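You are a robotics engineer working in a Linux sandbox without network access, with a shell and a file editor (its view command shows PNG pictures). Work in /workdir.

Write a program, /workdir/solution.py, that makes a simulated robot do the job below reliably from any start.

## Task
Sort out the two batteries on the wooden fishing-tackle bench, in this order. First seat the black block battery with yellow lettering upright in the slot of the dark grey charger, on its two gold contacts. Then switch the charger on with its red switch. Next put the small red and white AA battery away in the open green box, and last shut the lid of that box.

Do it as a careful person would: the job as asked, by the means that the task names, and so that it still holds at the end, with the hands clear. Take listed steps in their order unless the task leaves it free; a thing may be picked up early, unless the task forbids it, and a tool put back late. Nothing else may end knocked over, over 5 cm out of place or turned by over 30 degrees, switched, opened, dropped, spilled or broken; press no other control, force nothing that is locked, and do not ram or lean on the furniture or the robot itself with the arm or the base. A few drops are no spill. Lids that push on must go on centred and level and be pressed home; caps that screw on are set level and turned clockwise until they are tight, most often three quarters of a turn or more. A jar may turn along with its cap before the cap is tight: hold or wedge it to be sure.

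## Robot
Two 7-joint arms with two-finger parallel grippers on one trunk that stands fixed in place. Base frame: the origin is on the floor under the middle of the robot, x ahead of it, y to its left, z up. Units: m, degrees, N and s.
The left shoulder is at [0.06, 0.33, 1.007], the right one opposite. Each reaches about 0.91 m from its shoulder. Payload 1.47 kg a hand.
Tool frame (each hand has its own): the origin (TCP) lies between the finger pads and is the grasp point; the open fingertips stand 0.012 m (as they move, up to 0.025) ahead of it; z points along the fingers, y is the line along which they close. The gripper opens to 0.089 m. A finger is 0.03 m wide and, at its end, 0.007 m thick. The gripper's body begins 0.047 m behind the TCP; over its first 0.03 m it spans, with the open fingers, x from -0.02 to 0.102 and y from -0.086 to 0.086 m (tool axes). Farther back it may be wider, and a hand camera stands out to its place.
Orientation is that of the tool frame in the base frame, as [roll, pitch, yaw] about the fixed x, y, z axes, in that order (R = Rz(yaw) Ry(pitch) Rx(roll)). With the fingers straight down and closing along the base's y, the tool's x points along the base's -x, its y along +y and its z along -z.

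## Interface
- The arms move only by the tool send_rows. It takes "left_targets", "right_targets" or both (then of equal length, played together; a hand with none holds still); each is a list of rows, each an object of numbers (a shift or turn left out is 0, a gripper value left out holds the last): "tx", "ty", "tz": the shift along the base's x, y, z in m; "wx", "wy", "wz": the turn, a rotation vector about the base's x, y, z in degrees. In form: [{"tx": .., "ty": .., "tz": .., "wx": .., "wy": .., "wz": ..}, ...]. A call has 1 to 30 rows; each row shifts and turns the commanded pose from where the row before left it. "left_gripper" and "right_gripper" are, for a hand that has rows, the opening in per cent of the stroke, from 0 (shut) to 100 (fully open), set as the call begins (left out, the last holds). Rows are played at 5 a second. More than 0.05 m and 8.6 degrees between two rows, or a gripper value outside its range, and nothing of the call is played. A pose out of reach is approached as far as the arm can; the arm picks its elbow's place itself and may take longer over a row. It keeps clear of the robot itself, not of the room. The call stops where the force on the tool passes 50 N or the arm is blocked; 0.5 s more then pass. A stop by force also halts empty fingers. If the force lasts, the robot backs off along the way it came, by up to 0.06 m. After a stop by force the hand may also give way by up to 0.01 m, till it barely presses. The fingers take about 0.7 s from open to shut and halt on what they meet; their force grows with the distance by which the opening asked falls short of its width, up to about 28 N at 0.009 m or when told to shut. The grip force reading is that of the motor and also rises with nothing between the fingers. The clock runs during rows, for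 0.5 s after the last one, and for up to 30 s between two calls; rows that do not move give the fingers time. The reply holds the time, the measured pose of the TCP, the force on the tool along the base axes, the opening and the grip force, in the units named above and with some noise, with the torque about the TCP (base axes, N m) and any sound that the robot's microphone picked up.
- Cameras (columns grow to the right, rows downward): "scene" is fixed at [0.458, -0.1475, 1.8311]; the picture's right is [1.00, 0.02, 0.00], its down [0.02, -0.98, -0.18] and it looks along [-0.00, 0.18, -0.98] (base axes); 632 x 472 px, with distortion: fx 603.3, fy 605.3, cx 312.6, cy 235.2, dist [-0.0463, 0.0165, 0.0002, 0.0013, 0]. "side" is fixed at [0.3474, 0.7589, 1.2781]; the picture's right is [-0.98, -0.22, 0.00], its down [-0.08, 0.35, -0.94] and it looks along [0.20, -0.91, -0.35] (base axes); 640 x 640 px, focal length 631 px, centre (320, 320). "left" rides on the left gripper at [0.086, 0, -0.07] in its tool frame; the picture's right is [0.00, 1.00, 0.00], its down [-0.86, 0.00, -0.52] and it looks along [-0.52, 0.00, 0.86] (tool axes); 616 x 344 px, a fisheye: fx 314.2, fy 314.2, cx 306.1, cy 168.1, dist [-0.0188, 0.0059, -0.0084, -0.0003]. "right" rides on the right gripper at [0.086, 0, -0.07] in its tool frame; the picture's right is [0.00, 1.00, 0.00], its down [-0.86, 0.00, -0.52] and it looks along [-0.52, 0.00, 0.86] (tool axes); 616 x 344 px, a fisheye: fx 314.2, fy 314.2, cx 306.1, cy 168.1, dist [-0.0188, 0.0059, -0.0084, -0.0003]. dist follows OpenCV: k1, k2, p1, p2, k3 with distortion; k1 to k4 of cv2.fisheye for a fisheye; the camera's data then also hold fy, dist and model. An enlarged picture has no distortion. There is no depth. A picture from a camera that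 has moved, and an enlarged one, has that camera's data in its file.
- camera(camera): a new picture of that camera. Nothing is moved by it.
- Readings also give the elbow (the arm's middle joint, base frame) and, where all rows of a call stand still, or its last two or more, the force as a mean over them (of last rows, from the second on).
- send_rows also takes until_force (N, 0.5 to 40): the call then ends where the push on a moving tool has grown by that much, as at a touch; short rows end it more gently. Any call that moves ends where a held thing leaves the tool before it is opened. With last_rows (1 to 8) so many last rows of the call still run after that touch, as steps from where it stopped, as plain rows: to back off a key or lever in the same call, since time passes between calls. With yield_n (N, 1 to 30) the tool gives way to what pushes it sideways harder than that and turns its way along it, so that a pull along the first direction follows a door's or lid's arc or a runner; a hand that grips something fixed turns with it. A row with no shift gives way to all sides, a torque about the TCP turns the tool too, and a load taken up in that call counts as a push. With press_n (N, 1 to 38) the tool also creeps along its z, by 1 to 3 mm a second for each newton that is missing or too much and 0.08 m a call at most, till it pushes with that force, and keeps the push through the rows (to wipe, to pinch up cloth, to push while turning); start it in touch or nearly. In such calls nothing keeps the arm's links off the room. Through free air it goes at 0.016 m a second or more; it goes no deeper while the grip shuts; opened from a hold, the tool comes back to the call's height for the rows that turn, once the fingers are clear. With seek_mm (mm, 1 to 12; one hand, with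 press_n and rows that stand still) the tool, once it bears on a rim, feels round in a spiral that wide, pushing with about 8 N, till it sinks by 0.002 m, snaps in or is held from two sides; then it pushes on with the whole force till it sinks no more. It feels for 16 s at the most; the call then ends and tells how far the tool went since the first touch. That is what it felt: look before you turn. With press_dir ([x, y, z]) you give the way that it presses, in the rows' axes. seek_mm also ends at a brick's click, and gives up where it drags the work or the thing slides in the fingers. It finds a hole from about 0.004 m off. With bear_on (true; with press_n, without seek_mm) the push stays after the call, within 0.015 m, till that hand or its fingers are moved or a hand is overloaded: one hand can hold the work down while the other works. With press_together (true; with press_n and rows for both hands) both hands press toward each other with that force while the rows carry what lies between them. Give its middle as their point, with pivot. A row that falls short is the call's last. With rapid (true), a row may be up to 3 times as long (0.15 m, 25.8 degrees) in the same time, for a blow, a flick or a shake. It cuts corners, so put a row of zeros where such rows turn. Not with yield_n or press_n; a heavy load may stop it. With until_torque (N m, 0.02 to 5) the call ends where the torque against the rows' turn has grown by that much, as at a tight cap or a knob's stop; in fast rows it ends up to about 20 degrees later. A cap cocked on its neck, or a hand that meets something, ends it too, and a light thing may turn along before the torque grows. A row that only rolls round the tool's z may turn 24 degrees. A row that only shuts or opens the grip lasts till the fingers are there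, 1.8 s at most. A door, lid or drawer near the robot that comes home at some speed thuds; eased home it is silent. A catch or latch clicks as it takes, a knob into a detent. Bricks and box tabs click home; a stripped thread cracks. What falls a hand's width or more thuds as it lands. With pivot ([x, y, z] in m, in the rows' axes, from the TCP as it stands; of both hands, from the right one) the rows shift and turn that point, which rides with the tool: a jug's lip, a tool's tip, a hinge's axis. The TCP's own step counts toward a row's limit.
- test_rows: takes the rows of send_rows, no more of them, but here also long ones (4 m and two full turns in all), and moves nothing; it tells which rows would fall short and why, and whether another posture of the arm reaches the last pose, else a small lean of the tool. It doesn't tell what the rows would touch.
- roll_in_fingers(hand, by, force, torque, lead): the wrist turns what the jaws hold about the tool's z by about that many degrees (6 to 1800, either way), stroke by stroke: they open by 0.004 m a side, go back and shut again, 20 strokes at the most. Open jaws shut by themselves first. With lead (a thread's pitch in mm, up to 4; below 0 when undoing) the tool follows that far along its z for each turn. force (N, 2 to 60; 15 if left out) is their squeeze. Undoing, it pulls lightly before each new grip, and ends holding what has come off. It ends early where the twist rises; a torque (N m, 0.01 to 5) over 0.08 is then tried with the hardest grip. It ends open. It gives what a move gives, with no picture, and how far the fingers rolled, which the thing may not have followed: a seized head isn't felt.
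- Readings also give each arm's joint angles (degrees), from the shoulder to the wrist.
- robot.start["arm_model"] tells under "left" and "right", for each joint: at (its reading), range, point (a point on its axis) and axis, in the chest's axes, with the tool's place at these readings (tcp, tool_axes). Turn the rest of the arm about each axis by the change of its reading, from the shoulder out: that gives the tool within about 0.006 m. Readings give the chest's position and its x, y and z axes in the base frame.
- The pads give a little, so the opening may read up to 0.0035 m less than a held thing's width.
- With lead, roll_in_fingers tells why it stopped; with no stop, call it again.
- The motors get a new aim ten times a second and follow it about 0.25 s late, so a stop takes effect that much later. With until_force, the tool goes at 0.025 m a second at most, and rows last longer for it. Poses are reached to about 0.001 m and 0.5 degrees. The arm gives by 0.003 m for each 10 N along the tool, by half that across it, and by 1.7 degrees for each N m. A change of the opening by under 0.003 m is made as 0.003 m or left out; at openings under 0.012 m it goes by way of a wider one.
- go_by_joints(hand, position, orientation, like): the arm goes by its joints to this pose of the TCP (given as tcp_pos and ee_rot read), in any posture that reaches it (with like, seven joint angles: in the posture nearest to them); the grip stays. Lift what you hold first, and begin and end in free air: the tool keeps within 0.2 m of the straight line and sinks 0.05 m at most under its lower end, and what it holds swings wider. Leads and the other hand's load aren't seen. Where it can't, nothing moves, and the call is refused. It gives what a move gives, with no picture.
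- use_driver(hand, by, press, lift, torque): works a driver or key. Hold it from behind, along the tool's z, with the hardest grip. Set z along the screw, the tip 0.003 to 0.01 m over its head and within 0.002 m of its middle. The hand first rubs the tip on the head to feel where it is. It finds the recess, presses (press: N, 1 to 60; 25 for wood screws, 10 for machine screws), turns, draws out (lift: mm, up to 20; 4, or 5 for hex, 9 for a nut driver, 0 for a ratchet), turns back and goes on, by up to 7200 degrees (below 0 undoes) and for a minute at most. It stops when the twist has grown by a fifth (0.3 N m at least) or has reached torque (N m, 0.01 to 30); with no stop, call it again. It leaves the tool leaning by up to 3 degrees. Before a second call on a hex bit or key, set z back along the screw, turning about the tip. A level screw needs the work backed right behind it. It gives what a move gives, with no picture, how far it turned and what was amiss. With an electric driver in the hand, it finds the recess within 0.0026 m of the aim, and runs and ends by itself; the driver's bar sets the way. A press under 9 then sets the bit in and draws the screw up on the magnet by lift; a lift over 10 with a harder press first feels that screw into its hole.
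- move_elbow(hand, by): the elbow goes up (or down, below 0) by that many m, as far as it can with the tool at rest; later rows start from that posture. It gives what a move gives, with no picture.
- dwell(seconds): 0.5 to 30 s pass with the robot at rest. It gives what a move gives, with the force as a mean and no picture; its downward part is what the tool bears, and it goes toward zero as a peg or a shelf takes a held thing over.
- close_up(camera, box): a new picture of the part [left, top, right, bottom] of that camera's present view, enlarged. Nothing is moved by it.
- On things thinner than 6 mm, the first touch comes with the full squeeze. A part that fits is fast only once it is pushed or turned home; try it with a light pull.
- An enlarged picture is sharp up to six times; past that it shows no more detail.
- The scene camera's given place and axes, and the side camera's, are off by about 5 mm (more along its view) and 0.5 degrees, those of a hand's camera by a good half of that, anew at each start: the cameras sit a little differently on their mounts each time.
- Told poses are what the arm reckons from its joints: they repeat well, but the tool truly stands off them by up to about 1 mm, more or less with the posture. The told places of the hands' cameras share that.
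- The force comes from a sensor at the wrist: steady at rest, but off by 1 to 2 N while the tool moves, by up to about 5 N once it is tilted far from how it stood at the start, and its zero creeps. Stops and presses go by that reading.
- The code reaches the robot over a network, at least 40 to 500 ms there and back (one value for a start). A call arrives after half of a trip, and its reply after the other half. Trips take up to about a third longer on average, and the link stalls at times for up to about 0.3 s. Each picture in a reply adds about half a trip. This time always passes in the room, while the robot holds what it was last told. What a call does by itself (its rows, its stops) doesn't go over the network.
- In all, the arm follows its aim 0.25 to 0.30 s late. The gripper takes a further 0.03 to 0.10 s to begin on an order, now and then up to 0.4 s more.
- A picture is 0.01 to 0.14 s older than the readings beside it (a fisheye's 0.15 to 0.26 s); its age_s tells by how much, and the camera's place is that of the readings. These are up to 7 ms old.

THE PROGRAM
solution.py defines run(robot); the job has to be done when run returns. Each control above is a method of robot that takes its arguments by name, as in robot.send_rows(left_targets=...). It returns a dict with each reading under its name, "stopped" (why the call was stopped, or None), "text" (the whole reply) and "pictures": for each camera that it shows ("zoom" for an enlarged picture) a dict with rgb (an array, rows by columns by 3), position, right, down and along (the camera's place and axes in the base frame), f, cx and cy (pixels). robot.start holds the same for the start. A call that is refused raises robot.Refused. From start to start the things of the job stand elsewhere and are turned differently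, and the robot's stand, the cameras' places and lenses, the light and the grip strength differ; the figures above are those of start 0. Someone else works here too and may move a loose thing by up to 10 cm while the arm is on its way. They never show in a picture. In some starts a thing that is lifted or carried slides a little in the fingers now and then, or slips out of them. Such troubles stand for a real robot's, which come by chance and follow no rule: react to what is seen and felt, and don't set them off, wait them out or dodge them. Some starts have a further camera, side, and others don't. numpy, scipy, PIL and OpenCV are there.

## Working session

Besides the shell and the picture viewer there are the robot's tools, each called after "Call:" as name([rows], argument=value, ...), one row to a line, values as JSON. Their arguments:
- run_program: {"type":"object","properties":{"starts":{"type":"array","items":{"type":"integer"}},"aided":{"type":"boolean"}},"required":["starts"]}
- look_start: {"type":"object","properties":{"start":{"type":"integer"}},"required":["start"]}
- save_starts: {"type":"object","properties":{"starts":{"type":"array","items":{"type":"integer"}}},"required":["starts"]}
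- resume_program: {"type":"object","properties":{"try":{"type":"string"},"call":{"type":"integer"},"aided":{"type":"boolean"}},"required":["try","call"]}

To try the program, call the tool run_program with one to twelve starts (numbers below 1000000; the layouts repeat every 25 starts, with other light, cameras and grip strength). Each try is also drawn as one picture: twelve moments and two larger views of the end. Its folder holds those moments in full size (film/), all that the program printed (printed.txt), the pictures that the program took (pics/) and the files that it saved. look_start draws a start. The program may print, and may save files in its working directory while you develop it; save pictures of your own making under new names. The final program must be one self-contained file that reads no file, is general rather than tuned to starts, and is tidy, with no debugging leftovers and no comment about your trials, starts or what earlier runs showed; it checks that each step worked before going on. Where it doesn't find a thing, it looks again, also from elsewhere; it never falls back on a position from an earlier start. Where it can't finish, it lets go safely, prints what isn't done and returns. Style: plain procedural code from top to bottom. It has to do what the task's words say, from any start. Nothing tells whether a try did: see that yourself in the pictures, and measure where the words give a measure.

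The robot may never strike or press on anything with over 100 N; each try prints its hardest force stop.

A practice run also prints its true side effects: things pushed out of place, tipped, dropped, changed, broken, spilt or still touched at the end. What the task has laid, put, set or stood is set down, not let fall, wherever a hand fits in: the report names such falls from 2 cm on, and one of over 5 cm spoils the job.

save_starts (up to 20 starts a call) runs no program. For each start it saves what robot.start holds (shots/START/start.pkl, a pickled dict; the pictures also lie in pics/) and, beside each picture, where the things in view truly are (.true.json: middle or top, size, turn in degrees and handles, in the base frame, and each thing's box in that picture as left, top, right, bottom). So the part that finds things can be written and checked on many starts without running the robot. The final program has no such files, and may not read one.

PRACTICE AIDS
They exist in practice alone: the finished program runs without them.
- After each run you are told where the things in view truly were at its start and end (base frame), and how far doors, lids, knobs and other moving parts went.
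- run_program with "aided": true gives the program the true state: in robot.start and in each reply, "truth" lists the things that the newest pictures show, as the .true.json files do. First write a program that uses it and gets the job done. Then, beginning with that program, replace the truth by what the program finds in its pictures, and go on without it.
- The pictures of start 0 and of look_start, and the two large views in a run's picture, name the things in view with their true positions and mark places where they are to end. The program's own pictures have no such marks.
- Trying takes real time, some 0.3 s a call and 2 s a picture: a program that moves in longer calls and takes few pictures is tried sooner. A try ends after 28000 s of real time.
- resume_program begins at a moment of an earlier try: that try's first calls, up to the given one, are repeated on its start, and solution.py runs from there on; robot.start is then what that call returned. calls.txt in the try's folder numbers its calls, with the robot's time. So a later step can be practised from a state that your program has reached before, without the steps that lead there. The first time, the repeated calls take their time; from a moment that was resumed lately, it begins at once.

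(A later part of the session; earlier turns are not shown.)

```bash
cd /workdir; cat src/4_act.py; cat src/9_dev.py; cat mk.sh
```

```text
# ---------------------------------------------------------------- moving

def call(job, control, **arguments):
    reply = getattr(job["robot"], control)(**arguments)
    if "left_tcp_pos" in reply:
        job["reading"] = reply
    return reply


def tool_pose(job, hand):
    reading = job["reading"]
    turn = Rotation.from_euler("xyz", reading[hand + "_ee_rot"], degrees=True).as_rotvec(degrees=True)
    return frame(reading[hand + "_tcp_pos"], turn)


def width_of(job, hand):
    return job["reading"][hand + "_width"]


def rows_through(poses):
    steps = np.hstack([np.diff(poses[:, :3, 3], axis=0), turn_between(poses[:-1], poses[1:])])
    return [dict(zip(("tx", "ty", "tz", "wx", "wy", "wz"), step.tolist())) for step in steps]


def move(job, hand, poses, step=0.03, touch=None):
    """Play rows through these poses. With touch (N), the move may end early; gives why it stopped, or None."""
    start = tool_pose(job, hand)
    rows = rows_through(np.array([start, *interpolate(job, hand, [start, *poses], step)])) + [{"tz": 0.0}] * 2
    guard = {"until_force": touch} if touch else {}
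    for first in range(0, len(rows), 30):
        reply = call(job, "send_rows", **{hand + "_targets": rows[first:first + 30]}, **guard)
        job["heard"] += str(reply.get("heard", ""))
        if reply["stopped"]:
            return reply["stopped"]
    return None


def reach(job, hand, poses, step=0.03, touch=None):
    """A move that has to arrive."""
    stopped = move(job, hand, poses, step, touch)
    if stopped:
        raise RuntimeError(f"the {hand} hand was held up: {stopped}")
    now = tool_pose(job, hand)
    if gap(now, poses[-1]) > 0.005 or np.linalg.norm(turn_between(now, poses[-1])) > 3:
        raise RuntimeError(f"the {hand} hand fell short of its aim")


def set_opening(job, hand, width):
    percent = float(np.clip(100 * width / 0.0887, 0, 100))
    call(job, "send_rows", **{hand + "_targets": [{"tz": 0.0}] * 4, hand + "_gripper": percent})


def load_of(job, hand):
    """The parts of what the hand holds, in the tool's frame."""
    held = job["held"]
    return placed(shape(held["name"]), held["in_tool"]) if held and held["hand"] == hand else []


def travel(job, hand, goal, without=()):
    load = load_of(job, hand)
    way = route(job, hand, tool_pose(job, hand), goal, width_of(job, hand), obstacles(job, without), load)
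    if way is None:
        raise RuntimeError(f"there is no clear way for the {hand} hand")
    reach(job, hand, way, 0.02 if load else 0.035)


def rest_pose(hand):
    return from_coordinates([0.27, 0.36 if hand == "left" else -0.36, 1.13, 0, 0, 0])


def park(job, hand):
    """Take the hand back beside the bench and give the arm its elbow-up posture again."""
    rest = rest_pose(hand)
    if gap(tool_pose(job, hand), rest) > 0.01:
        travel(job, hand, rest)
    joints = solve_arm(job, hand, rest[None])[0][0]
    if np.abs(joints - job["reading"][hand + "_joint angles"]).max() > 20:
        call(job, "go_by_joints", hand=hand, position=rest[:3, 3].tolist(), orientation=[180, 0, 0], like=joints.tolist())
    if width_of(job, hand) < 0.085:
        set_opening(job, hand, 0.0887)


# ---------------------------------------------------------------- looking

FOUND = 0.5


def with_hand(job, hand, picture):
    parts = hand_shape(width_of(job, hand))
    return dict(picture, hand=placed([dict(p, colour="slot") for p in parts], tool_pose(job, hand)))


def hand_view(job, hand):
    return with_hand(job, hand, call(job, "camera", camera=hand)["pictures"][hand])


def close_view(job, hand, point, radius):
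    """An enlarged picture from a hand's camera of what lies within this radius of a point."""
    lens = job["robot"].start["pictures"][hand]
    camera = tool_pose(job, hand) @ job["mounts"][hand]
    now = dict(lens, position=camera[:3, 3], right=camera[:3, 0], down=camera[:3, 1], along=camera[:3, 2])
    u, v = project(now, np.asarray(point))
    half = lens["f"] * np.arctan(radius / np.linalg.norm(point - camera[:3, 3]))
    rows, columns = lens["rgb"].shape[:2]
    box = np.clip([u - half, v - half, u + half, v + half], 0, [columns, rows] * 2).round().astype(int)
    if min(box[2:] - box[:2]) < 30:
        return hand_view(job, hand)
    return with_hand(job, hand, call(job, "close_up", camera=hand, box=box.tolist())["pictures"]["zoom"])


def scene_view(job):
    picture = call(job, "camera", camera="scene")["pictures"]["scene"]
    return dict(picture, position=picture["position"] + job["scene_offset"])


def find(job, picture, name):
    """Search one picture for a thing and note where it is. Tells whether it was there."""
    others = obstacles(job, [name, "lantern"])
    lids = (LID_OPEN, 0) if name == "box" else (job["lid"],)
    pose, score, lid = max((search(picture, name, shape(name, lid), others, [np.eye(4)]) + (lid,) for lid in lids),
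                           key=lambda fit: fit[1])
    if score < FOUND:
        return False
    job["things"][name], job["lid"] = pose, lid
    return True


def lookouts(job):
    """Pictures of the bench: from the scene camera, then from the hands at several places."""
    picture = scene_view(job)
    job["bare"] = bare_wood(picture)
    yield picture
    for hand, x, y, lean in (("left", 0.5, 0.15, 40), ("right", 0.46, -0.12, 40), ("left", 0.66, 0.1, 30),
                             ("right", 0.6, -0.12, 25), ("left", 0.55, 0.33, 30)):
        travel(job, hand, from_coordinates([x, y, 1.1, 0, -lean, 0]))
        picture = hand_view(job, hand)
        park(job, hand)
        yield picture


def survey(job):
    """Find the charger, the box and the batteries that are still loose; what stays unseen is forgotten."""
    missing = [name for name in ("charger", "box", "block", "cell") if name not in job["stowed"]]
    for name in ("block", "cell"):
        if name in missing:
            job["things"].pop(name, None)
    for picture in lookouts(job):
        for name in list(missing):
            if find(job, picture, name):
                missing.remove(name)
                follow_stowed(job)
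        if not missing:
            return
    for name in missing:
        job["things"].pop(name, None)


def follow_stowed(job):
    for name, (holder, within) in job["stowed"].items():
        if holder in job["things"]:
            job["things"][name] = job["things"][holder] @ within


def need(job, *names):
    for name in names:
        if name not in job["things"]:
            raise RuntimeError(f"the {name} is nowhere to be seen")


def look_at(job, hand, name, picture=None):
    """Correct a thing's pose from close by. Fails if it is no longer about where it was."""
    parts, pose = shape(name, job["lid"]), job["things"][name]
    if picture is None:
        middle = np.mean([p["pose"][:3, 3] for p in placed(parts[:2], pose)], 0)
        picture = close_view(job, hand, middle, {"block": 0.075, "cell": 0.055, "charger": 0.11, "box": 0.15}[name])
    held = [job["held"]["name"]] if job["held"] else []
    others = obstacles(job, [name, "lantern"] + held) + placed(load_of(job, hand), tool_pose(job, hand))
    fit, score = refine(picture, parts, pose, others, 0.006)
    if score < FOUND or gap(fit, pose) > 0.02:
        raise RuntimeError(f"the {name} is not where it was")
    job["things"][name] = fit
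    follow_stowed(job)
    return fit


def first_look(job):
    """Find the lantern, and set the scene camera right by what the nearer hand cameras show."""
    pictures = job["robot"].start["pictures"]
    near = [with_hand(job, hand, pictures[hand]) for hand in HANDS]
    offsets = []
    for name in ("charger", "box", "block", "cell"):
        if find(job, dict(pictures["scene"]), name):
            for picture in near:
                pose = job["things"][name]
                fit, score = refine(picture, shape(name, job["lid"]), pose, obstacles(job, [name]), 0.01)
                if score > 0.65 and gap(fit, pose) < 0.03:
                    offsets.append(fit[:3, 3] - pose[:3, 3])
    if len(offsets) >= 3:
        job["scene_offset"] = np.median(offsets, 0)
    for hand in HANDS:
        reach(job, hand, [rest_pose(hand)])
        park(job, hand)
    views = [dict(picture) for picture in pictures.values()]
    reach(job, "right", [frame(rest_pose("right")[:3, 3] + (0.1, 0, 0.02), (0, -55, 0)) @ DOWN])
    lantern = find_lantern(views + [hand_view(job, "right")])
    reach(job, "right", [rest_pose("right")])
    if lantern is not None:
        job["things"]["lantern"] = lantern


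# ---------------------------------------------------------------- taking and leaving

def check_grip(job):
    held = job["held"]
    if abs(width_of(job, held["hand"]) - held["across"] + 0.0015) > 0.004:
        raise RuntimeError(f"the {held['name']} is not in the fingers as it should be")


def take(job, name, plan):
    """Go to a thing, looking again at each stage, grip it and lift it clear."""
    hand, things = plan["hand"], job["things"]
    set_opening(job, hand, plan["take"])
    travel(job, hand, backed_off(things[name] @ plan["pose"], 0.08, plan["slant"]))
    for height in (0.04 if name == "block" else 0.022, 0):
        aim = look_at(job, hand, name) @ plan["pose"]
        now = tool_pose(job, hand)
        level = backed_off(aim, now[2, 3] - aim[2, 3], plan["slant"])
        reach(job, hand, [level, backed_off(aim, height, plan["slant"])], 0.005, touch=3)
    pose = look_at(job, hand, name)
    if gap(pose @ plan["pose"], aim) > 0.006:
        raise RuntimeError(f"the {name} is not between the fingers")
    set_opening(job, hand, 0)
    job["held"] = dict(plan, name=name, in_tool=np.linalg.inv(plan["pose"]))
    del things[name]
    check_grip(job)
    clear = shifted(tool_pose(job, hand), (0, 0, 0.008))
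    reach(job, hand, [clear, backed_off(clear, 0.027, plan["slant"])], 0.008)
    check_grip(job)


def lower(job, pose):
    """Bring what is held down onto this pose by touch. Gives how far above the pose it came to rest."""
    held = job["held"]
    aim = pose @ np.linalg.inv(held["in_tool"])
    check_grip(job)
    stopped = move(job, held["hand"], [shifted(aim, (0, 0, 0.006))], 0.005, touch=4)
    stopped = stopped or move(job, held["hand"], [shifted(aim, (0, 0, -0.008))], 0.0015, touch=3)
    check_grip(job)
    if not stopped:
        raise RuntimeError(f"the {held['name']} met nothing to rest on")
    return tool_pose(job, held["hand"])[2, 3] - aim[2, 3]


def let_go(job):
    held = job["held"]
    hand = held["hand"]
    job["things"][held["name"]] = tool_pose(job, hand) @ held["in_tool"]
    set_opening(job, hand, held["leave"])
    job["held"] = None
    reach(job, hand, [shifted(tool_pose(job, hand), (0, 0, 0.08))], 0.012)


def set_aside(job, spot):
    """Stand what is held on a free spot of the bench."""
    held = job["held"]
    travel(job, held["hand"], shifted(spot @ np.linalg.inv(held["in_tool"]), (0, 0, 0.035)))
    if lower(job, spot) > 0.012:
        raise RuntimeError(f"something is in the way of the {held['name']}")
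    let_go(job)
    park(job, held["hand"])


def fetch(job, name, holder, goals, without):
    """Get a battery into a hand that can bring it to its holder, by way of a free spot if need be."""
    for _ in range(3):
        need(job, name, holder)
        plan = plan_delivery(job, name, goals(job), obstacles(job, without))
        if plan is None:
            raise RuntimeError(f"there is no way to grip the {name}")
        take(job, name, plan)
        if plan["final"]:
            return plan["hand"], np.linalg.inv(job["things"][holder]) @ plan["goal"]
        set_aside(job, plan["goal"])
        survey(job)
    raise RuntimeError(f"the {name} can't be brought within reach")


# ---------------------------------------------------------------- the four steps

def seat_block(job):
    hand, within = fetch(job, "block", "charger", slot_poses, ["block", "charger"])
    held, things = job["held"], job["things"]
    above = shifted(things["charger"] @ within @ held["pose"], (0, 0, 0.033))
    back = -above[:3, 0] * (1, 1, 0) / np.linalg.norm(above[:2, 0])
    travel(job, hand, shifted(above, 0.11 * back))
    picture = close_view(job, hand, point_of(tool_pose(job, hand), (0.0, 0, 0.03)), 0.1)
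    look_at(job, hand, "charger", picture)
    goal = things["charger"] @ within
    travel(job, hand, shifted(goal @ np.linalg.inv(held["in_tool"]), (0, 0, 0.028)))
    close_view(job, hand, point_of(tool_pose(job, hand), (0.0, 0, 0.03)), 0.07)
    height = lower(job, goal)
    if height > 0.007:
        raise RuntimeError("the block came to rest on the slot's rim")
    move(job, hand, [shifted(tool_pose(job, hand), (0, 0, -0.006))], 0.001, touch=8)
    let_go(job)
    job["stowed"]["block"] = ("charger", within)
    follow_stowed(job)
    look_at(job, hand, "charger")
    park(job, hand)


def display_lit(job, picture):
    x, y = np.meshgrid(np.linspace(-0.071, -0.053, 25), np.linspace(-0.003, 0.043, 60))
    points = carry_points(job["things"]["charger"], np.stack([x.ravel(), y.ravel(), np.full(x.size, 0.0305)], -1))
    light = sample(colour_map(picture, "light"), picture, points)
    return np.mean(light < np.percentile(light, 80) - 0.45) > 0.04


def switch_on(job):
    need(job, "charger")
    plan = plan_rocker(job)
    if plan is None:
        raise RuntimeError("the switch is out of reach")
    hand, tool = plan
    lookout = job["things"]["charger"] @ frame((-0.09, 0, 0.13), (0, -30, 0)) @ DOWN
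    travel(job, hand, lookout)
    picture = close_view(job, hand, point_of(job["things"]["charger"], (-0.03, 0, 0.03)), 0.1)
    aim = look_at(job, hand, "charger", picture) @ tool
    set_opening(job, hand, 0)
    travel(job, hand, shifted(aim, (0, 0, 0.05)))
    reach(job, hand, [shifted(aim, (0, 0, 0.006))], 0.005, touch=3)
    move(job, hand, [shifted(aim, (0, 0, -0.012))], 0.001, touch=10)
    reach(job, hand, [shifted(aim, (0, 0, 0.05))], 0.012)
    travel(job, hand, lookout)
    set_opening(job, hand, 0.0887)
    picture = close_view(job, hand, point_of(job["things"]["charger"], (-0.03, 0, 0.03)), 0.1)
    look_at(job, hand, "charger", picture)
    if not display_lit(job, picture):
        raise RuntimeError("the display stays blank")
    park(job, hand)


def stow_cell(job):
    hand, within = fetch(job, "cell", "box", box_poses, ["cell"])
    held, things = job["held"], job["things"]
    travel(job, hand, shifted(things["box"] @ within @ held["pose"], (0, 0, 0.08)))
    goal = look_at(job, hand, "box", hand_view(job, hand)) @ within
    reach(job, hand, [shifted(goal @ held["pose"], (0, 0, 0.07))], 0.01)
    if lower(job, goal) > 0.015:
        raise RuntimeError("the cell did not reach the bottom of the box")
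    let_go(job)
    look_at(job, hand, "cell")
    job["stowed"]["cell"] = ("box", np.linalg.inv(things["box"]) @ things["cell"])
    park(job, hand)


def shut_lid(job):
    need(job, "box")
    plan = plan_lid(job)
    if plan is None:
        raise RuntimeError("the lid is out of reach")
    hand, arc = plan
    set_opening(job, hand, CAGE)
    travel(job, hand, shifted(job["things"]["box"] @ arc[0], (0, 0, 0.045)))
    box = look_at(job, hand, "box", hand_view(job, hand))
    reach(job, hand, [shifted(box @ arc[0], (0, 0, 0.035)), box @ arc[0]], 0.005, touch=3)
    move(job, hand, box @ arc[1:], 0.006, touch=12)
    end = tool_pose(job, hand)
    reach(job, hand, [shifted(end, box[:3, :3] @ (0, -0.012, 0.004)), shifted(end, box[:3, :3] @ (0, -0.012, 0.03))], 0.004)
    job["lid"] = 0
    set_opening(job, hand, 0)
    tool = arc[-1]
    tip = min((point_of(tool, (x, y, fingertip(0))) for x in (-0.015, 0.015) for y in (-0.007, 0.007)), key=lambda p: p[2])
    middle = point_of(tool, (0, 0, fingertip(0)))
    aim = box @ shifted(tool, (0, -0.042 - middle[1], HINGE[2] - tip[2]))
    reach(job, hand, [shifted(aim, (0, 0, 0.025))], 0.01)
    move(job, hand, [shifted(aim, (0, 0, -0.008))], 0.002, touch=8)
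    reach(job, hand, [shifted(aim, (0, 0, 0.09))], 0.015)
    look_at(job, hand, "box", hand_view(job, hand))
    park(job, hand)


def recover(job):
    """After a setback: put down what is held, and take both hands away."""
    for hand in HANDS:
        if gap(tool_pose(job, hand), rest_pose(hand)) > 0.01:
            if job["held"] and job["held"]["hand"] == hand:
                job["held"] = None
            move(job, hand, [backed_off(tool_pose(job, hand), 0.06, 0.5)], 0.01)
            park(job, hand)


def run(robot):
    job = {"robot": robot, "reading": robot.start, "things": {}, "stowed": {}, "held": None, "lid": LID_OPEN,
           "heard": "", "scene_offset": np.zeros(3), "arms": {}, "mounts": {}}
    for hand in HANDS:
        lens = robot.start["pictures"][hand]
        camera = frame(lens["position"])
        camera[:3, :3] = np.array([lens["right"], lens["down"], lens["along"]]).T
        job["mounts"][hand] = np.linalg.inv(tool_pose(job, hand)) @ camera
        job["arms"][hand] = read_arm(robot.start, hand)
    first_look(job)
    for step in (seat_block, switch_on, stow_cell, shut_lid):
        for _ in range(3):
            try:
                survey(job)
                step(job)
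                break
            except RuntimeError as trouble:
                print(f"{step.__name__}: {trouble}")
                recover(job)
        else:
            print("not done:", step.__name__)
            return
    print("All done.")


# ---- development hooks
import pickle as _pk, time as _tm
_D={'n':0,'truth':{},'t0':_tm.process_time()}
_KEY={'block':'sounder battery','cell':'aa battery','box':'lure box','charger':'battery charger bay'}
def _log(*a): print('[%d]'%_D['n'],*a)
def _terr(name,p):
    t=_D['truth'].get(_KEY.get(name))
    if not t: return 'at %s'%(p[:3,3].round(3),)
    xy=(t.get('centre') or t['top'])[:2]; yaw=t['yaw']+(90 if name=='charger' else 0); m=180 if name in('block','cell') else 360
    return 'err %s %.1f'%(((p[:2,3]-xy)*1000).round(1),(np.degrees(np.arctan2(p[1,0],p[0,0]))-yaw+m/2)%m-m/2)
_call=call
def call(job,control,**k):
    r=_call(job,control,**k); _D['n']+=1
    if r.get('pictures'):
        _D['truth']={t['name']:t for t in r.get('truth',[])}
        pic=list(r['pictures'].values())[0]
        st={a:job[a] for a in('things','held','lid','stowed')}
        _pk.dump(dict(pic={a:b for a,b in pic.items() if a!='rgb'},cam=k['camera'],truth=r.get('truth'),state=st,tool={h:(tool_pose(job,h),width_of(job,h)) for h in HANDS}),open('p%03d.pkl'%_D['n'],'wb'))
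    h='left' if 'left_targets' in k else 'right' if 'right_targets' in k else None
    if h and control=='send_rows' and (r['stopped'] or 'heard' in r or h+'_gripper' in k or VERBOSE):
        _log('  ',h,r[h+'_tcp_pos'],'F',r[h+'_contact_force'],'w',r[h+'_width'],r.get('heard',''),(r['stopped'] or '')[:75],r[h+'_joint angles'] if VERBOSE else '')
    if control=='go_by_joints': _log('by joints',k['hand'])
    return r
VERBOSE=False
_refine=refine
def refine(*a,**k):
    r=_refine(*a,**k); _D['score']=r[1]; _D['fit']=r[0]; return r
_search=search
def search(pic,name,*a):
    r=_search(pic,name,*a); _D.setdefault('s',[]).append(round(float(r[1]),2)); return r
_find=find
def find(job,pic,name,*a):
    _D['s']=[]; ok=_find(job,pic,name,*a)
    if not ok or max(_D['s'])<0.7 or VERBOSE: _log('find',name,_D['s'],ok and _terr(name,job['things'][name]))
    return ok
_look=look_at
def look_at(job,hand,name,*a,**k):
    try: return _look(job,hand,name,*a,**k)
    finally: _log('look',hand,name,'%.2f'%_D['score'],_terr(name,_D['fit']))
_take=take
def take(job,name,plan):
    _log('take',name,plan['hand'],'final' if plan['final'] else 'STAGE','room %.3f'%plan['room'],'w',plan['across'],'slant',plan['slant'],to_coordinates(job,plan['hand'],job['things'][name]@plan['pose']).round(2),'->',to_coordinates(job,plan['hand'],plan['goal']@plan['pose']).round(2))
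    return _take(job,name,plan)
_lower=lower
def lower(job,pose,*a,**k):
    r=_lower(job,pose,*a,**k); _log('lower',round(r,4)); return r
_first=first_look
def first_look(job):
    _first(job); _log('offset',job['scene_offset'].round(4),'lantern',job['things']['lantern'][:2,3].round(3) if 'lantern' in job['things'] else None)
_run=run
def run(robot):
    np.set_printoptions(suppress=True,linewidth=200); _run(robot); print('cpu %.0f'%(_tm.process_time()-_D['t0']))
cd /workdir; cat src/[1-4]_*.py > final.py; if [ "$1" = final ]; then cp final.py solution.py; else cat final.py src/9_dev.py > solution.py; fi
```

```bash
cd /workdir; cat runs/005_start0/printed.txt | cut -c1-250; cat tplan.py; cat summ.py
```

```text
[0] find charger [0.91] at [0.772 0.146 0.8  ]
[0] find box [0.87, 0.52] at [ 0.515 -0.159  0.8  ]
[0] find block [0.86] at [0.628 0.152 0.8  ]
[0] find cell [0.87] at [0.475 0.116 0.8  ]
[1]    left [0.269, 0.3606, 1.1309] F [0.2, -0.3, -0.2] w 0.0887   [1.0, -49.4, -4.6, 128.5, -3.5, 100.8, -2.6]
[2]    right [0.2697, -0.3602, 1.1287] F [-0.1, 0.1, 0.0] w 0.0887   [-0.5, -49.5, -3.8, 129.0, -3.0, 100.2, -3.3]
[3]    right [0.3694, -0.3599, 1.151] F [0.1, 0.0, 0.3] w 0.0887   [-0.5, -75.9, -6.0, 161.7, -2.7, 39.3, -3.7]
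[5]    right [0.2703, -0.3594, 1.1298] F [-0.1, -0.1, 0.0] w 0.0887   [-0.5, -49.1, -3.8, 128.6, -2.7, 100.5, -3.8]
[5] offset [ 0.0008  0.0045 -0.    ] lantern [ 0.63 -0.37]
[6] find charger [0.93] err [3.2 0.9] -0.5
[6] find box [0.81, 0.62] err [0.3 3.4] 0.2
[6] find block [0.87] err [3.2 1.2] -0.0
[6] find cell [0.92] err [2.8 1.2] 1.3
[6] take block left final room 0.018 w 0.07 slant 0 [  0.63   0.15   0.84  22.49 -26.82  39.99] -> [  0.77   0.15   0.88  -0.28 -35.    -0.46]
[7]    left [0.2691, 0.3606, 1.1309] F [0.1, 0.0, -0.2] w 0.0887   [1.0, -49.4, -4.6, 128.5, -3.5, 100.8, -2.6]
[8]    left [0.6262, 0.1533, 0.9247] F [0.1, 0.0, 0.0] w 0.0887   [-2.3, 21.0, 33.1, 107.0, -56.5, 55.5, 101.5]
[9] look left block 0.69 err [ 0.5 -2. ] 0.6
[10]    left [0.6234, 0.1496, 0.8847] F [0.1, 0.0, 0.2] w 0.0887   [-0.3, 24.6, 31.1, 108.2, -60.6, 53.5, 106.9]
[11] look left block 0.55 err [ 1.1 -2.1] 0.8
[12]    left [0.6234, 0.1501, 0.8453] F [0.2, 0.1, 0.3] w 0.0887   [1.3, 28.6, 28.7, 108.7, -64.6, 51.0, 111.9]
[13] look left block 0.54 err [-1.  2.] 0.2
[14]    left [0.6235, 0.1502, 0.8455] F [0.1, 0.0, 0.3] w 0.07   [1.3, 28.6, 28.7, 108.6, -64.5, 51.1, 111.8]
[15]    left [0.6232, 0.1504, 0.8805] F [0.2, 0.2, -2.8] w 0.07   [0.4, 24.8, 30.0, 108.4, -60.3, 52.8, 107.5]
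[16]    left [0.6583, 0.1515, 0.9094] F [-0.4, 0.2, -2.8] w 0.07   [-17.3, 21.6, 35.9, 114.9, -60.0, 22.7, 64.0]
[17] look left charger 0.59 err [-4.2  1. ] 0.3
[18]    left [0.7614, 0.1513, 0.9045] F [0.1, 0.1, -2.9] w 0.07   [-11.4, 39.7, 33.6, 90.0, -58.4, 30.8, 55.2]
[20]    left [0.7616, 0.1509, 0.8826] F [0.1, -0.1, -2.8] w 0.07   [-10.3, 41.5, 31.6, 90.2, -60.6, 28.6, 56.9]
[21]    left [0.7617, 0.1511, 0.8777] F [-0.2, 0.2, -1.5] w 0.07  stopped in row 7 (left hand): the force on the tool changed by as much as w [-10.0, 41.9, 31.2, 90.1, -60.8, 28.3, 57.1]
[21] lower 0.001
[22]    left [0.7614, 0.1507, 0.8777] F [0.6, -0.3, -0.8] w 0.07  stopped in row 7 (left hand): the force on the tool changed by as much as w [-9.6, 41.8, 30.8, 90.1, -60.9, 28.5, 57.8]
[23]    left [0.7614, 0.1507, 0.8777] F [0.1, 0.0, 0.3] w 0.0884   [-9.6, 41.8, 30.8, 90.1, -60.8, 28.5, 57.7]
[24]    left [0.7612, 0.1511, 0.9579] F [0.4, -0.3, 0.2] w 0.0884   [-12.4, 35.7, 36.2, 88.3, -51.5, 35.6, 48.8]
[25] look left charger 0.83 err [-1.7  1.3] 0.4
[26]    left [0.2702, 0.3593, 1.1287] F [0.0, 0.0, 0.0] w 0.0884   [-31.7, -51.0, 11.6, 128.6, 9.0, 101.5, -22.6]
[27] by joints left
[28] find charger [0.92] err [2.8 0.8] -0.5
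[28] find box [0.81, 0.62] err [0.3 3.4] 0.2
[28] find cell [0.92] err [3.1 0.9] 1.5
[29]    right [0.6826, 0.1524, 0.9307] F [0.2, -0.2, 0.5] w 0.0887   [32.9, 58.5, 23.8, 45.6, -46.7, 61.3, 59.6]
[30] look right charger 1.00 err [0.9 1.5] 0.2
[31]    right [0.6826, 0.1522, 0.9301] F [0.2, -0.1, 0.4] w 0.0   [32.9, 58.5, 23.8, 45.7, -46.6, 61.3, 59.6]
[32]    right [0.7138, 0.1159, 0.9155] F [0.2, 0.0, 0.1] w 0.0   [29.1, 66.3, 31.5, 33.5, -47.9, 67.5, -39.3]
[33]    right [0.7132, 0.1155, 0.8715] F [0.0, 0.1, 0.3] w 0.0   [27.1, 66.4, 30.4, 40.8, -48.9, 61.6, -35.9]
[34]    right [0.7143, 0.1155, 0.8596] F [-1.4, -1.0, 8.3] w 0.0 click  [26.5, 66.5, 30.0, 43.0, -49.4, 59.2, -35.0]
[35]    right [0.7136, 0.1165, 0.9083] F [0.0, 0.0, 0.3] w 0.0   [30.5, 68.3, 30.0, 30.2, -46.2, 68.5, -40.7]
switch_on: the right hand fell short of its aim
[36]    right [0.7001, 0.1163, 0.9683] F [0.1, 0.0, 0.5] w 0.0   [33.0, 65.8, 29.8, 24.3, -44.7, 75.7, -43.3]
[37]    right [0.2699, -0.359, 1.1305] F [0.0, -0.1, 0.0] w 0.0   [-25.4, -50.1, 8.6, 128.4, 6.6, 101.2, -18.9]
[38]    right [0.2699, -0.3589, 1.1305] F [-0.1, -0.1, 0.0] w 0.0887   [-25.4, -50.1, 8.6, 128.4, 6.6, 101.2, -18.9]
[39] find charger [0.94] err [2.7 0.7] -0.3
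[39] find box [0.81, 0.62] err [0.2 3.4] 0.2
[39] find cell [0.93] err [3. 1.] 1.2
[40]    right [0.6825, 0.1519, 0.9304] F [0.0, 0.1, 0.6] w 0.0887   [-118.1, -63.7, 132.2, 47.4, 25.4, 56.2, 35.2]
[41] look right charger 0.99 err [1.4 1.1] 0.1
[42]    right [0.6826, 0.1515, 0.9304] F [0.1, 0.0, 0.4] w 0.0   [-118.0, -63.7, 132.2, 47.5, 25.4, 56.1, 35.2]
[43]    right [0.7151, 0.1159, 0.9147] F [0.1, 0.0, 0.5] w 0.0   [-132.7, -66.6, 149.3, 33.8, 14.2, 62.6, -55.2]
[44]    right [0.7145, 0.1164, 0.8718] F [0.1, 0.0, 0.6] w 0.0   [-130.3, -66.8, 148.5, 41.8, 15.4, 55.5, -55.5]
[45]    right [0.7146, 0.1165, 0.86] F [-1.1, -2.4, 8.7] w 0.0   [-129.0, -66.9, 147.6, 44.5, 15.4, 52.6, -55.2]
[46]    right [0.7142, 0.1162, 0.9078] F [-0.1, 0.1, 0.5] w 0.0   [-131.7, -66.7, 147.4, 35.4, 16.4, 61.7, -55.9]
switch_on: the right hand fell short of its aim
[47]    right [0.7006, 0.1157, 0.9683] F [0.0, 0.0, 0.2] w 0.0   [-132.4, -64.2, 146.3, 29.2, 16.8, 70.3, -56.2]
[48]    right [0.2697, -0.36, 1.13] F [0.0, 0.1, 0.1] w 0.0   [-127.4, 60.8, 155.1, 126.5, -23.1, 110.4, 31.4]
[49] by joints right
[50]    right [0.2702, -0.3604, 1.1297] F [-0.1, 0.1, 0.1] w 0.0887   [-7.9, -49.1, -0.1, 128.7, -0.1, 100.3, -8.1]
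[51] find charger [0.93] err [2.6 0.7] -0.2
[51] find box [0.81, 0.62] err [0.3 3.4] 0.2
[51] find cell [0.93] err [3.1 1. ] 1.3
[52]    right [0.6824, 0.1521, 0.9298] F [0.0, 0.2, 0.3] w 0.0887   [30.7, 59.6, 29.8, 45.1, -51.8, 63.1, 60.3]
[53] look right charger 0.99 err [0.9 2.2] 0.2
[54]    right [0.6824, 0.1522, 0.93] F [0.0, 0.1, 0.4] w 0.0   [30.7, 59.6, 29.8, 45.1, -51.8, 63.1, 60.3]
[55]    right [0.7137, 0.1169, 0.9157] F [0.0, 0.1, 0.4] w 0.0   [28.9, 68.1, 35.9, 30.8, -51.9, 69.5, -39.9]
[56]    right [0.7137, 0.1163, 0.8715] F [0.2, 0.2, 0.4] w 0.0   [24.7, 68.2, 38.9, 40.3, -57.4, 63.7, -34.4]
[57]    right [0.7141, 0.1162, 0.8596] F [-0.8, -0.9, 8.3] w 0.0   [24.5, 68.8, 38.4, 41.1, -57.4, 62.3, -33.7]
[58]    right [0.7138, 0.1172, 0.9089] F [0.0, 0.2, 0.4] w 0.0   [27.8, 68.4, 38.4, 32.4, -54.6, 69.1, -38.7]
switch_on: the right hand fell short of its aim
[59]    right [0.6999, 0.1172, 0.9689] F [0.2, 0.1, 0.5] w 0.0   [31.5, 67.1, 40.4, 23.6, -54.8, 77.5, -42.4]
[60]    right [0.2697, -0.3595, 1.1306] F [0.0, 0.2, 0.2] w 0.0   [-28.2, -50.2, 9.7, 128.2, 7.7, 101.5, -20.1]
[61] by joints right
[62]    right [0.2698, -0.3597, 1.1302] F [-0.1, 0.0, 0.1] w 0.0887   [-7.9, -49.0, -0.1, 128.6, 0.0, 100.5, -7.7]
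not done: switch_on
cpu 24
from tsee import *
exec(open('src/3_plan.py').read())
def mkjob(s):
    st=pickle.load(open(f'shots/{s}/start.pkl','rb')); TT=truth(s)
    job={'arms':{h:read_arm(st,h) for h in HANDS},'things':tpose(TT),'lid':100.0,'bare':bare_wood(st['pictures']['scene'])}
    lt=np.add(TT['battery charger bay']['top'],[-.13,-.53,-.032])
    L=find_lantern([st['pictures'][c] for c in ('scene','left','right')]); job['things']['lantern']=frame(lt)
    return job,(None if L is None else ((L[:2,3]-lt[:2])*1000).round())
def desc(job,p):
    if not p: return 'NONE'
    c=to_coordinates(job,p['hand'],p['goal']@p['pose'])
    return f"{p['hand'][0]} {'fin' if p['final'] else 'STG'} room{p['room']*1000:.0f} sl{p['slant']} w{p['across']*1000:.0f} goal{c[:2].round(2)}{c[3:].round()}"
if __name__=='__main__':
  for s in range(int(sys.argv[1]),int(sys.argv[2])):
    job,le=mkjob(s); t0=time.time(); line=f'{s} lant{le} B:'
    for k in range(3):
        p=plan_delivery(job,'block',slot_poses(job),obstacles(job,['block','charger'])); line+=' '+desc(job,p)
        if not p: break
        job['things']['block']=p['goal']
        if p['final']: break
    r=plan_rocker(job); line+=f" | R {r and r[0][0]} | C:"
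    for k in range(3):
        p=plan_delivery(job,'cell',box_poses(job),obstacles(job,['cell'])); line+=' '+desc(job,p)
        if not p: break
        job['things']['cell']=p['goal']
        if p['final']: break
    r=plan_lid(job); line+=f" | L {r and r[0][0]} {r and to_coordinates(job,r[0],r[1][-1])[3:5].round()}"
    print(line,f'{time.time()-t0:.0f}s',flush=True)
import json,glob,pickle,numpy as np
def truth(s):
    T={}
    for f in glob.glob(f'shots/{s}/pics/*.true.json'):
        for t in json.load(open(f))['things']: T.setdefault(t['name'],t)
    return T
if __name__=='__main__':
  names=set()
  for s in range(35):
    T=truth(s); names|=set(T)
    st=pickle.load(open(f'shots/{s}/start.pkl','rb'))
    g=lambda n:(T[n]['centre'][:2],T[n]['yaw']) if n in T else None
    print(s,len(st['pictures']),'B',g('sounder battery'),'A',g('aa battery'),'X',g('lure box'),'bay',T['battery charger bay']['top'],T['battery charger bay']['yaw'],T['lure box lid']['now'],st['pictures']['scene']['rgb'].shape[:2],round(st['pictures']['scene']['f']),st['pictures']['left']['rgb'].shape[:2],round(st['pictures']['left']['f']),st['pictures']['left'].get('model'))
  print(names)
```

View /workdir/start0/pics/000_scene.png

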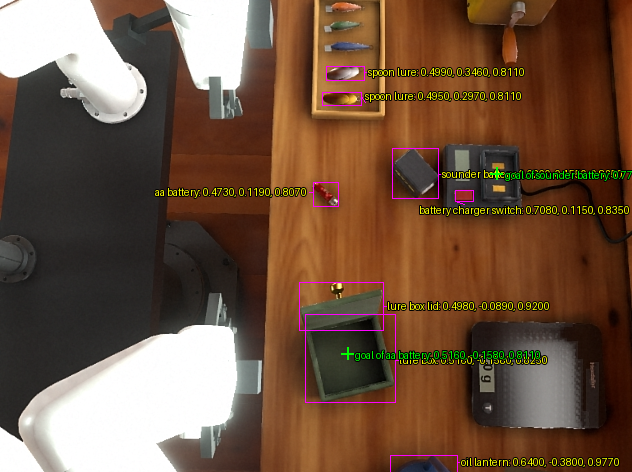

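```bash
cd /workdir; cat tsee.py; python3 -c "
import pickle,numpy as np
st=pickle.load(open('shots/0/start.pkl','rb'))
for h in ('left','right'):
    m=st['arm_model'][h]
    for k in m: print(h,k,m[k])
"; cat shots/0/pics/*scene.true.json | python3 -c "
import json,sys
for t in json.load(sys.stdin)['things']: print(t)"
```

```text
import sys,pickle,time
exec(open('src/1_shapes.py').read()+open('src/2_see.py').read())
from summ import truth
def tpose(T):
    o={}
    for n,k in [('block','sounder battery'),('cell','aa battery'),('box','lure box')]:
        if k in T: o[n]=frame((*T[k]['centre'][:2],T[k]['foot_top_z'][0]),(0,0,T[k]['yaw']))
    if 'battery charger bay' in T:
        b=T['battery charger bay']; o['charger']=frame((*b['top'][:2],0.8),(0,0,b['yaw']+90))
    return o
def err(n,p,t):
    m=180 if n in('block','cell') else 360
    d=(np.degrees(np.arctan2(p[1,0],p[0,0])-np.arctan2(t[1,0],t[0,0]))+m/2)%m-m/2
    e=(p[:3,3]-t[:3,3])*1000
    return f'{e[0]:+5.1f} {e[1]:+5.1f} {d:+5.1f}'
if __name__=='__main__':
  cam=sys.argv[1]
  for s in range(int(sys.argv[2]),int(sys.argv[3])):
    st=pickle.load(open(f'shots/{s}/start.pkl','rb')); pic=st['pictures'][cam]; T=tpose(truth(s)); others=[]; line=''; t0=time.time()
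    if cam in HANDS:
        P=np.eye(4); P[:3,3]=st[cam+'_tcp_pos']; P[:3,:3]=Rotation.from_euler('xyz',st[cam+'_ee_rot'],degrees=True).as_matrix(); pic['hand']=placed(hand_shape(0.0887),P)
    for n in ['charger','box','block','cell']:
        p,sc=search(pic,n,shape(n),others,[np.eye(4)])
        if p is None: line+=f' {n} none'; continue
        line+=f' | {n} {sc:.2f} {err(n,p,T[n])}'
        if sc>0.45: others+=placed(shape(n),p)
    print(s,line,f'{time.time()-t0:.1f}s',flush=True)
left at [59.99, -24.37, -21.2, 101.69, -8.73, 101.08, -141.14]
left range [[-175.0, 175.0], [-116.0, 118.0], [-175.0, 175.0], [-3.0, 181.0], [-175.0, 175.0], [-95.0, 178.0], [-175.0, 175.0]]
left point [[0.06, 0.33, 0.0], [0.06, 0.33, 0.0], [-0.0005, 0.4347, 0.2669], [0.0383, 0.4056, 0.2871], [0.296, 0.2132, 0.4281], [0.296, 0.2132, 0.4281], [0.3552, 0.1655, 0.3311]]
left axis [[0.0, 0.0, -1.0], [0.866, 0.5001, 0.0], [0.2064, -0.3574, -0.9109], [0.6426, 0.7515, -0.1493], [-0.7644, 0.6154, -0.1921], [0.6272, 0.7789, -0.0003], [0.0003, 0.0002, 1.0]]
left slides [False, False, False, False, False, False, False]
left tcp [0.3551, 0.1655, 0.1813]
left tool_axes [[-1.0, -0.0004, 0.0003], [-0.0004, 1.0, -0.0002], [-0.0003, -0.0002, -1.0]]
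right at [60.07, -31.56, -22.57, 120.53, -11.75, 89.05, -139.33]
right range [[-175.0, 175.0], [-116.0, 118.0], [-175.0, 175.0], [-3.0, 181.0], [-175.0, 175.0], [-95.0, 178.0], [-175.0, 175.0]]
right point [[0.06, -0.33, 0.0], [0.06, -0.33, 0.0], [-0.0165, -0.4629, 0.2497], [0.0215, -0.4372, 0.275], [0.2921, -0.2246, 0.3453], [0.2921, -0.2246, 0.3453], [0.3498, -0.1752, 0.2483]]
right axis [[0.0, 0.0, 1.0], [-0.8666, 0.499, 0.0], [-0.2612, -0.4536, 0.8521], [-0.637, 0.7442, 0.2009], [0.7574, 0.6527, -0.0164], [-0.6529, 0.7575, -0.0028], [0.0019, -0.002, -1.0]]
right slides [False, False, False, False, False, False, False]
right tcp [0.3501, -0.1755, 0.0985]
right tool_axes [[-1.0, -0.0016, -0.0019], [-0.0016, 1.0, -0.002], [0.0019, -0.002, -1.0]]
{'name': 'sounder battery', 'centre': [0.626, 0.155, 0.825], 'size': [0.07, 0.045, 0.05], 'yaw': -50.0, 'tilt': 0, 'foot_top_z': [0.8, 0.85], 'box': [392, 148, 438, 198]}
{'name': 'battery charger bay', 'top': [0.77, 0.15, 0.832], 'size': [0.078, 0.053], 'yaw': -90.0}
{'name': 'battery charger switch', 'centre': [0.708, 0.115, 0.835], 'handles': [[0.716, 0.115, 0.84]], 'moves': 'turns', 'axis': [0.0, 1.0, 0.0], 'pivot': [0.708, 0.115, 0.835], 'now': -10.0, 'shut_open': [-10.0, 10.0], 'box': [455, 190, 473, 201]}
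{'name': 'aa battery', 'centre': [0.473, 0.119, 0.807], 'size': [0.05, 0.014, 0.015], 'yaw': 138.0, 'tilt': 0, 'foot_top_z': [0.8, 0.814], 'box': [313, 182, 338, 206]}
{'name': 'lure box', 'centre': [0.516, -0.158, 0.825], 'size': [0.12, 0.12, 0.05], 'yaw': 14.0, 'tilt': 0, 'foot_top_z': [0.8, 0.85], 'box': [305, 314, 395, 402]}
{'name': 'lure box lid', 'centre': [0.498, -0.089, 0.92], 'handles': [[0.49, -0.057, 0.949]], 'moves': 'turns', 'axis': [-0.97, -0.25, 0.0], 'pivot': [0.501, -0.098, 0.858], 'now': 100.0, 'shut_open': [0.0, 100.0], 'box': [299, 282, 383, 330]}
{'name': 'oil lantern', 'centre': [0.64, -0.38, 0.977], 'size': [0.165, 0.121, 0.353], 'yaw': -90.0, 'tilt': 0, 'foot_top_z': [0.8, 1.153], 'handles': [[0.64, -0.38, 1.15]], 'box': [390, 455, 457, 478]}
{'name': 'oil lantern globe', 'centre': [0.638, -0.38, 0.929], 'handles': [[0.579, -0.38, 0.89]], 'moves': 'slides', 'axis': [0.0, 0.0, 1.0], 'now': -0.0, 'shut_open': [0.0, 0.04]}
{'name': 'oil lantern wick dial', 'centre': [0.571, -0.38, 0.832], 'handles': [[0.566, -0.38, 0.832]], 'moves': 'turns', 'axis': [1.0, 0.0, 0.0], 'pivot': [0.582, -0.38, 0.832], 'now': 0.0, 'shut_open': [0.0, 90.0]}
{'name': 'spoon lure', 'centre': [0.495, 0.297, 0.811], 'size': [0.026, 0.062, 0.006], 'yaw': -90.0, 'tilt': 0, 'foot_top_z': [0.808, 0.814], 'box': [322, 92, 361, 105]}
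{'name': 'spoon lure', 'centre': [0.499, 0.346, 0.811], 'size': [0.026, 0.062, 0.006], 'yaw': -77.0, 'tilt': 0, 'foot_top_z': [0.808, 0.814], 'box': [326, 66, 364, 80]}
```

```bash
cd /workdir; ls runs/005_start0/pics runs/005_start0; python3 mont.py 3 500 runs/005_start0/pics/009_zoom.png runs/005_start0/pics/011_zoom.png runs/005_start0/pics/013_zoom.png runs/005_start0/pics/017_zoom.png runs/005_start0/pics/019_zoom.png runs/005_start0/pics/025_zoom.png; cat mont.py
```

```text
runs/005_start0:
calls.txt
film
film.png
p004.pkl
p006.pkl
p009.pkl
p011.pkl
p013.pkl
p017.pkl
p019.pkl
p025.pkl
p028.pkl
p030.pkl
p039.pkl
p041.pkl
p051.pkl
p053.pkl
pics
printed.txt
solution.py

runs/005_start0/pics:
000_left.json
000_left.png
000_right.json
000_right.png
000_scene.json
000_scene.png
000_side.json
000_side.png
006_right.json
006_right.png
009_scene.json
009_scene.png
013_zoom.json
013_zoom.png
016_zoom.json
016_zoom.png
018_zoom.json
018_zoom.png
024_zoom.json
024_zoom.png
026_zoom.json
026_zoom.png
034_zoom.json
034_zoom.png
038_scene.json
038_scene.png
041_zoom.json
041_zoom.png
053_scene.json
053_scene.png
056_zoom.json
056_zoom.png
069_scene.json
069_scene.png
072_zoom.json
072_zoom.png
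import sys
from PIL import Image,ImageDraw
def mont(files,out='pics/m.png',cols=4,sz=480):
    rows=(len(files)+cols-1)//cols
    ims=[Image.open(f).convert('RGB') for f in files]
    ims=[m.resize((int(m.width*sz/max(m.size)),int(m.height*sz/max(m.size))),Image.LANCZOS) for m in ims]
    hh=max(m.height for m in ims)
    W=Image.new('RGB',(sz*cols,hh*rows))
    for i,(m,f) in enumerate(zip(ims,files)):
        ImageDraw.Draw(m).text((2,2),'/'.join(f.split('/')[-3:]),fill=(0,255,255)); W.paste(m,(sz*(i%cols),hh*(i//cols)))
    W.save(out)
if __name__=='__main__': mont(sys.argv[3:],cols=int(sys.argv[1]),sz=int(sys.argv[2]))Traceback (most recent call last):
  File "/workdir/mont.py", line 12, in <module>
    if __name__=='__main__': mont(sys.argv[3:],cols=int(sys.argv[1]),sz=int(sys.argv[2]))
                             ~~~~^^^^^^^^^^^^^^^^^^^^^^^^^^^^^^^^^^^^^^^^^^^^^^^^^^^^^^^^
  File "/workdir/mont.py", line 5, in mont
    ims=[Image.open(f).convert('RGB') for f in files]
         ~~~~~~~~~~^^^
    fp = builtins.open(filename, "rb")
FileNotFoundError: [Errno 2] No such file or directory: 'runs/005_start0/pics/009_zoom.png'
```

```bash
cd /workdir; P=runs/005_start0/pics; python3 mont.py 3 520 $P/013_zoom.png $P/016_zoom.png $P/018_zoom.png $P/024_zoom.png $P/026_zoom.png $P/034_zoom.png $P/041_zoom.png $P/056_zoom.png $P/006_right.png; cat runs/005_start0/calls.txt | head -50 | cut -c1-200
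```

```text
1 10.2 s send_rows
2 16.5 s send_rows
3 19.2 s send_rows
4 19.4 s camera
5 22.3 s send_rows
6 22.5 s camera
7 28.1 s send_rows
8 32.1 s send_rows
9 32.3 s close_up
10 35.3 s send_rows
11 35.4 s close_up
12 38.5 s send_rows
13 38.6 s close_up
14 40.7 s send_rows
15 43.0 s send_rows
16 46.1 s send_rows
17 46.3 s close_up
18 49.4 s send_rows
19 49.6 s close_up
20 51.8 s send_rows
21 53.9 s send_rows
22 55.8 s send_rows
23 57.5 s send_rows
24 60.0 s send_rows
25 60.2 s close_up
26 65.1 s send_rows
27 66.5 s go_by_joints
28 66.6 s camera
29 76.0 s send_rows
30 76.2 s close_up
31 78.5 s send_rows
32 82.3 s send_rows
33 85.2 s send_rows
34 90.1 s send_rows
35 92.1 s send_rows
36 94.6 s send_rows
37 101.3 s send_rows
38 103.5 s send_rows
39 103.6 s camera
40 113.0 s send_rows
41 113.1 s close_up
42 115.5 s send_rows
43 119.3 s send_rows
44 122.2 s send_rows
45 127.1 s send_rows
46 129.2 s send_rows
47 131.6 s send_rows
48 138.6 s send_rows
49 142.5 s go_by_joints
50 144.6 s send_rows
```

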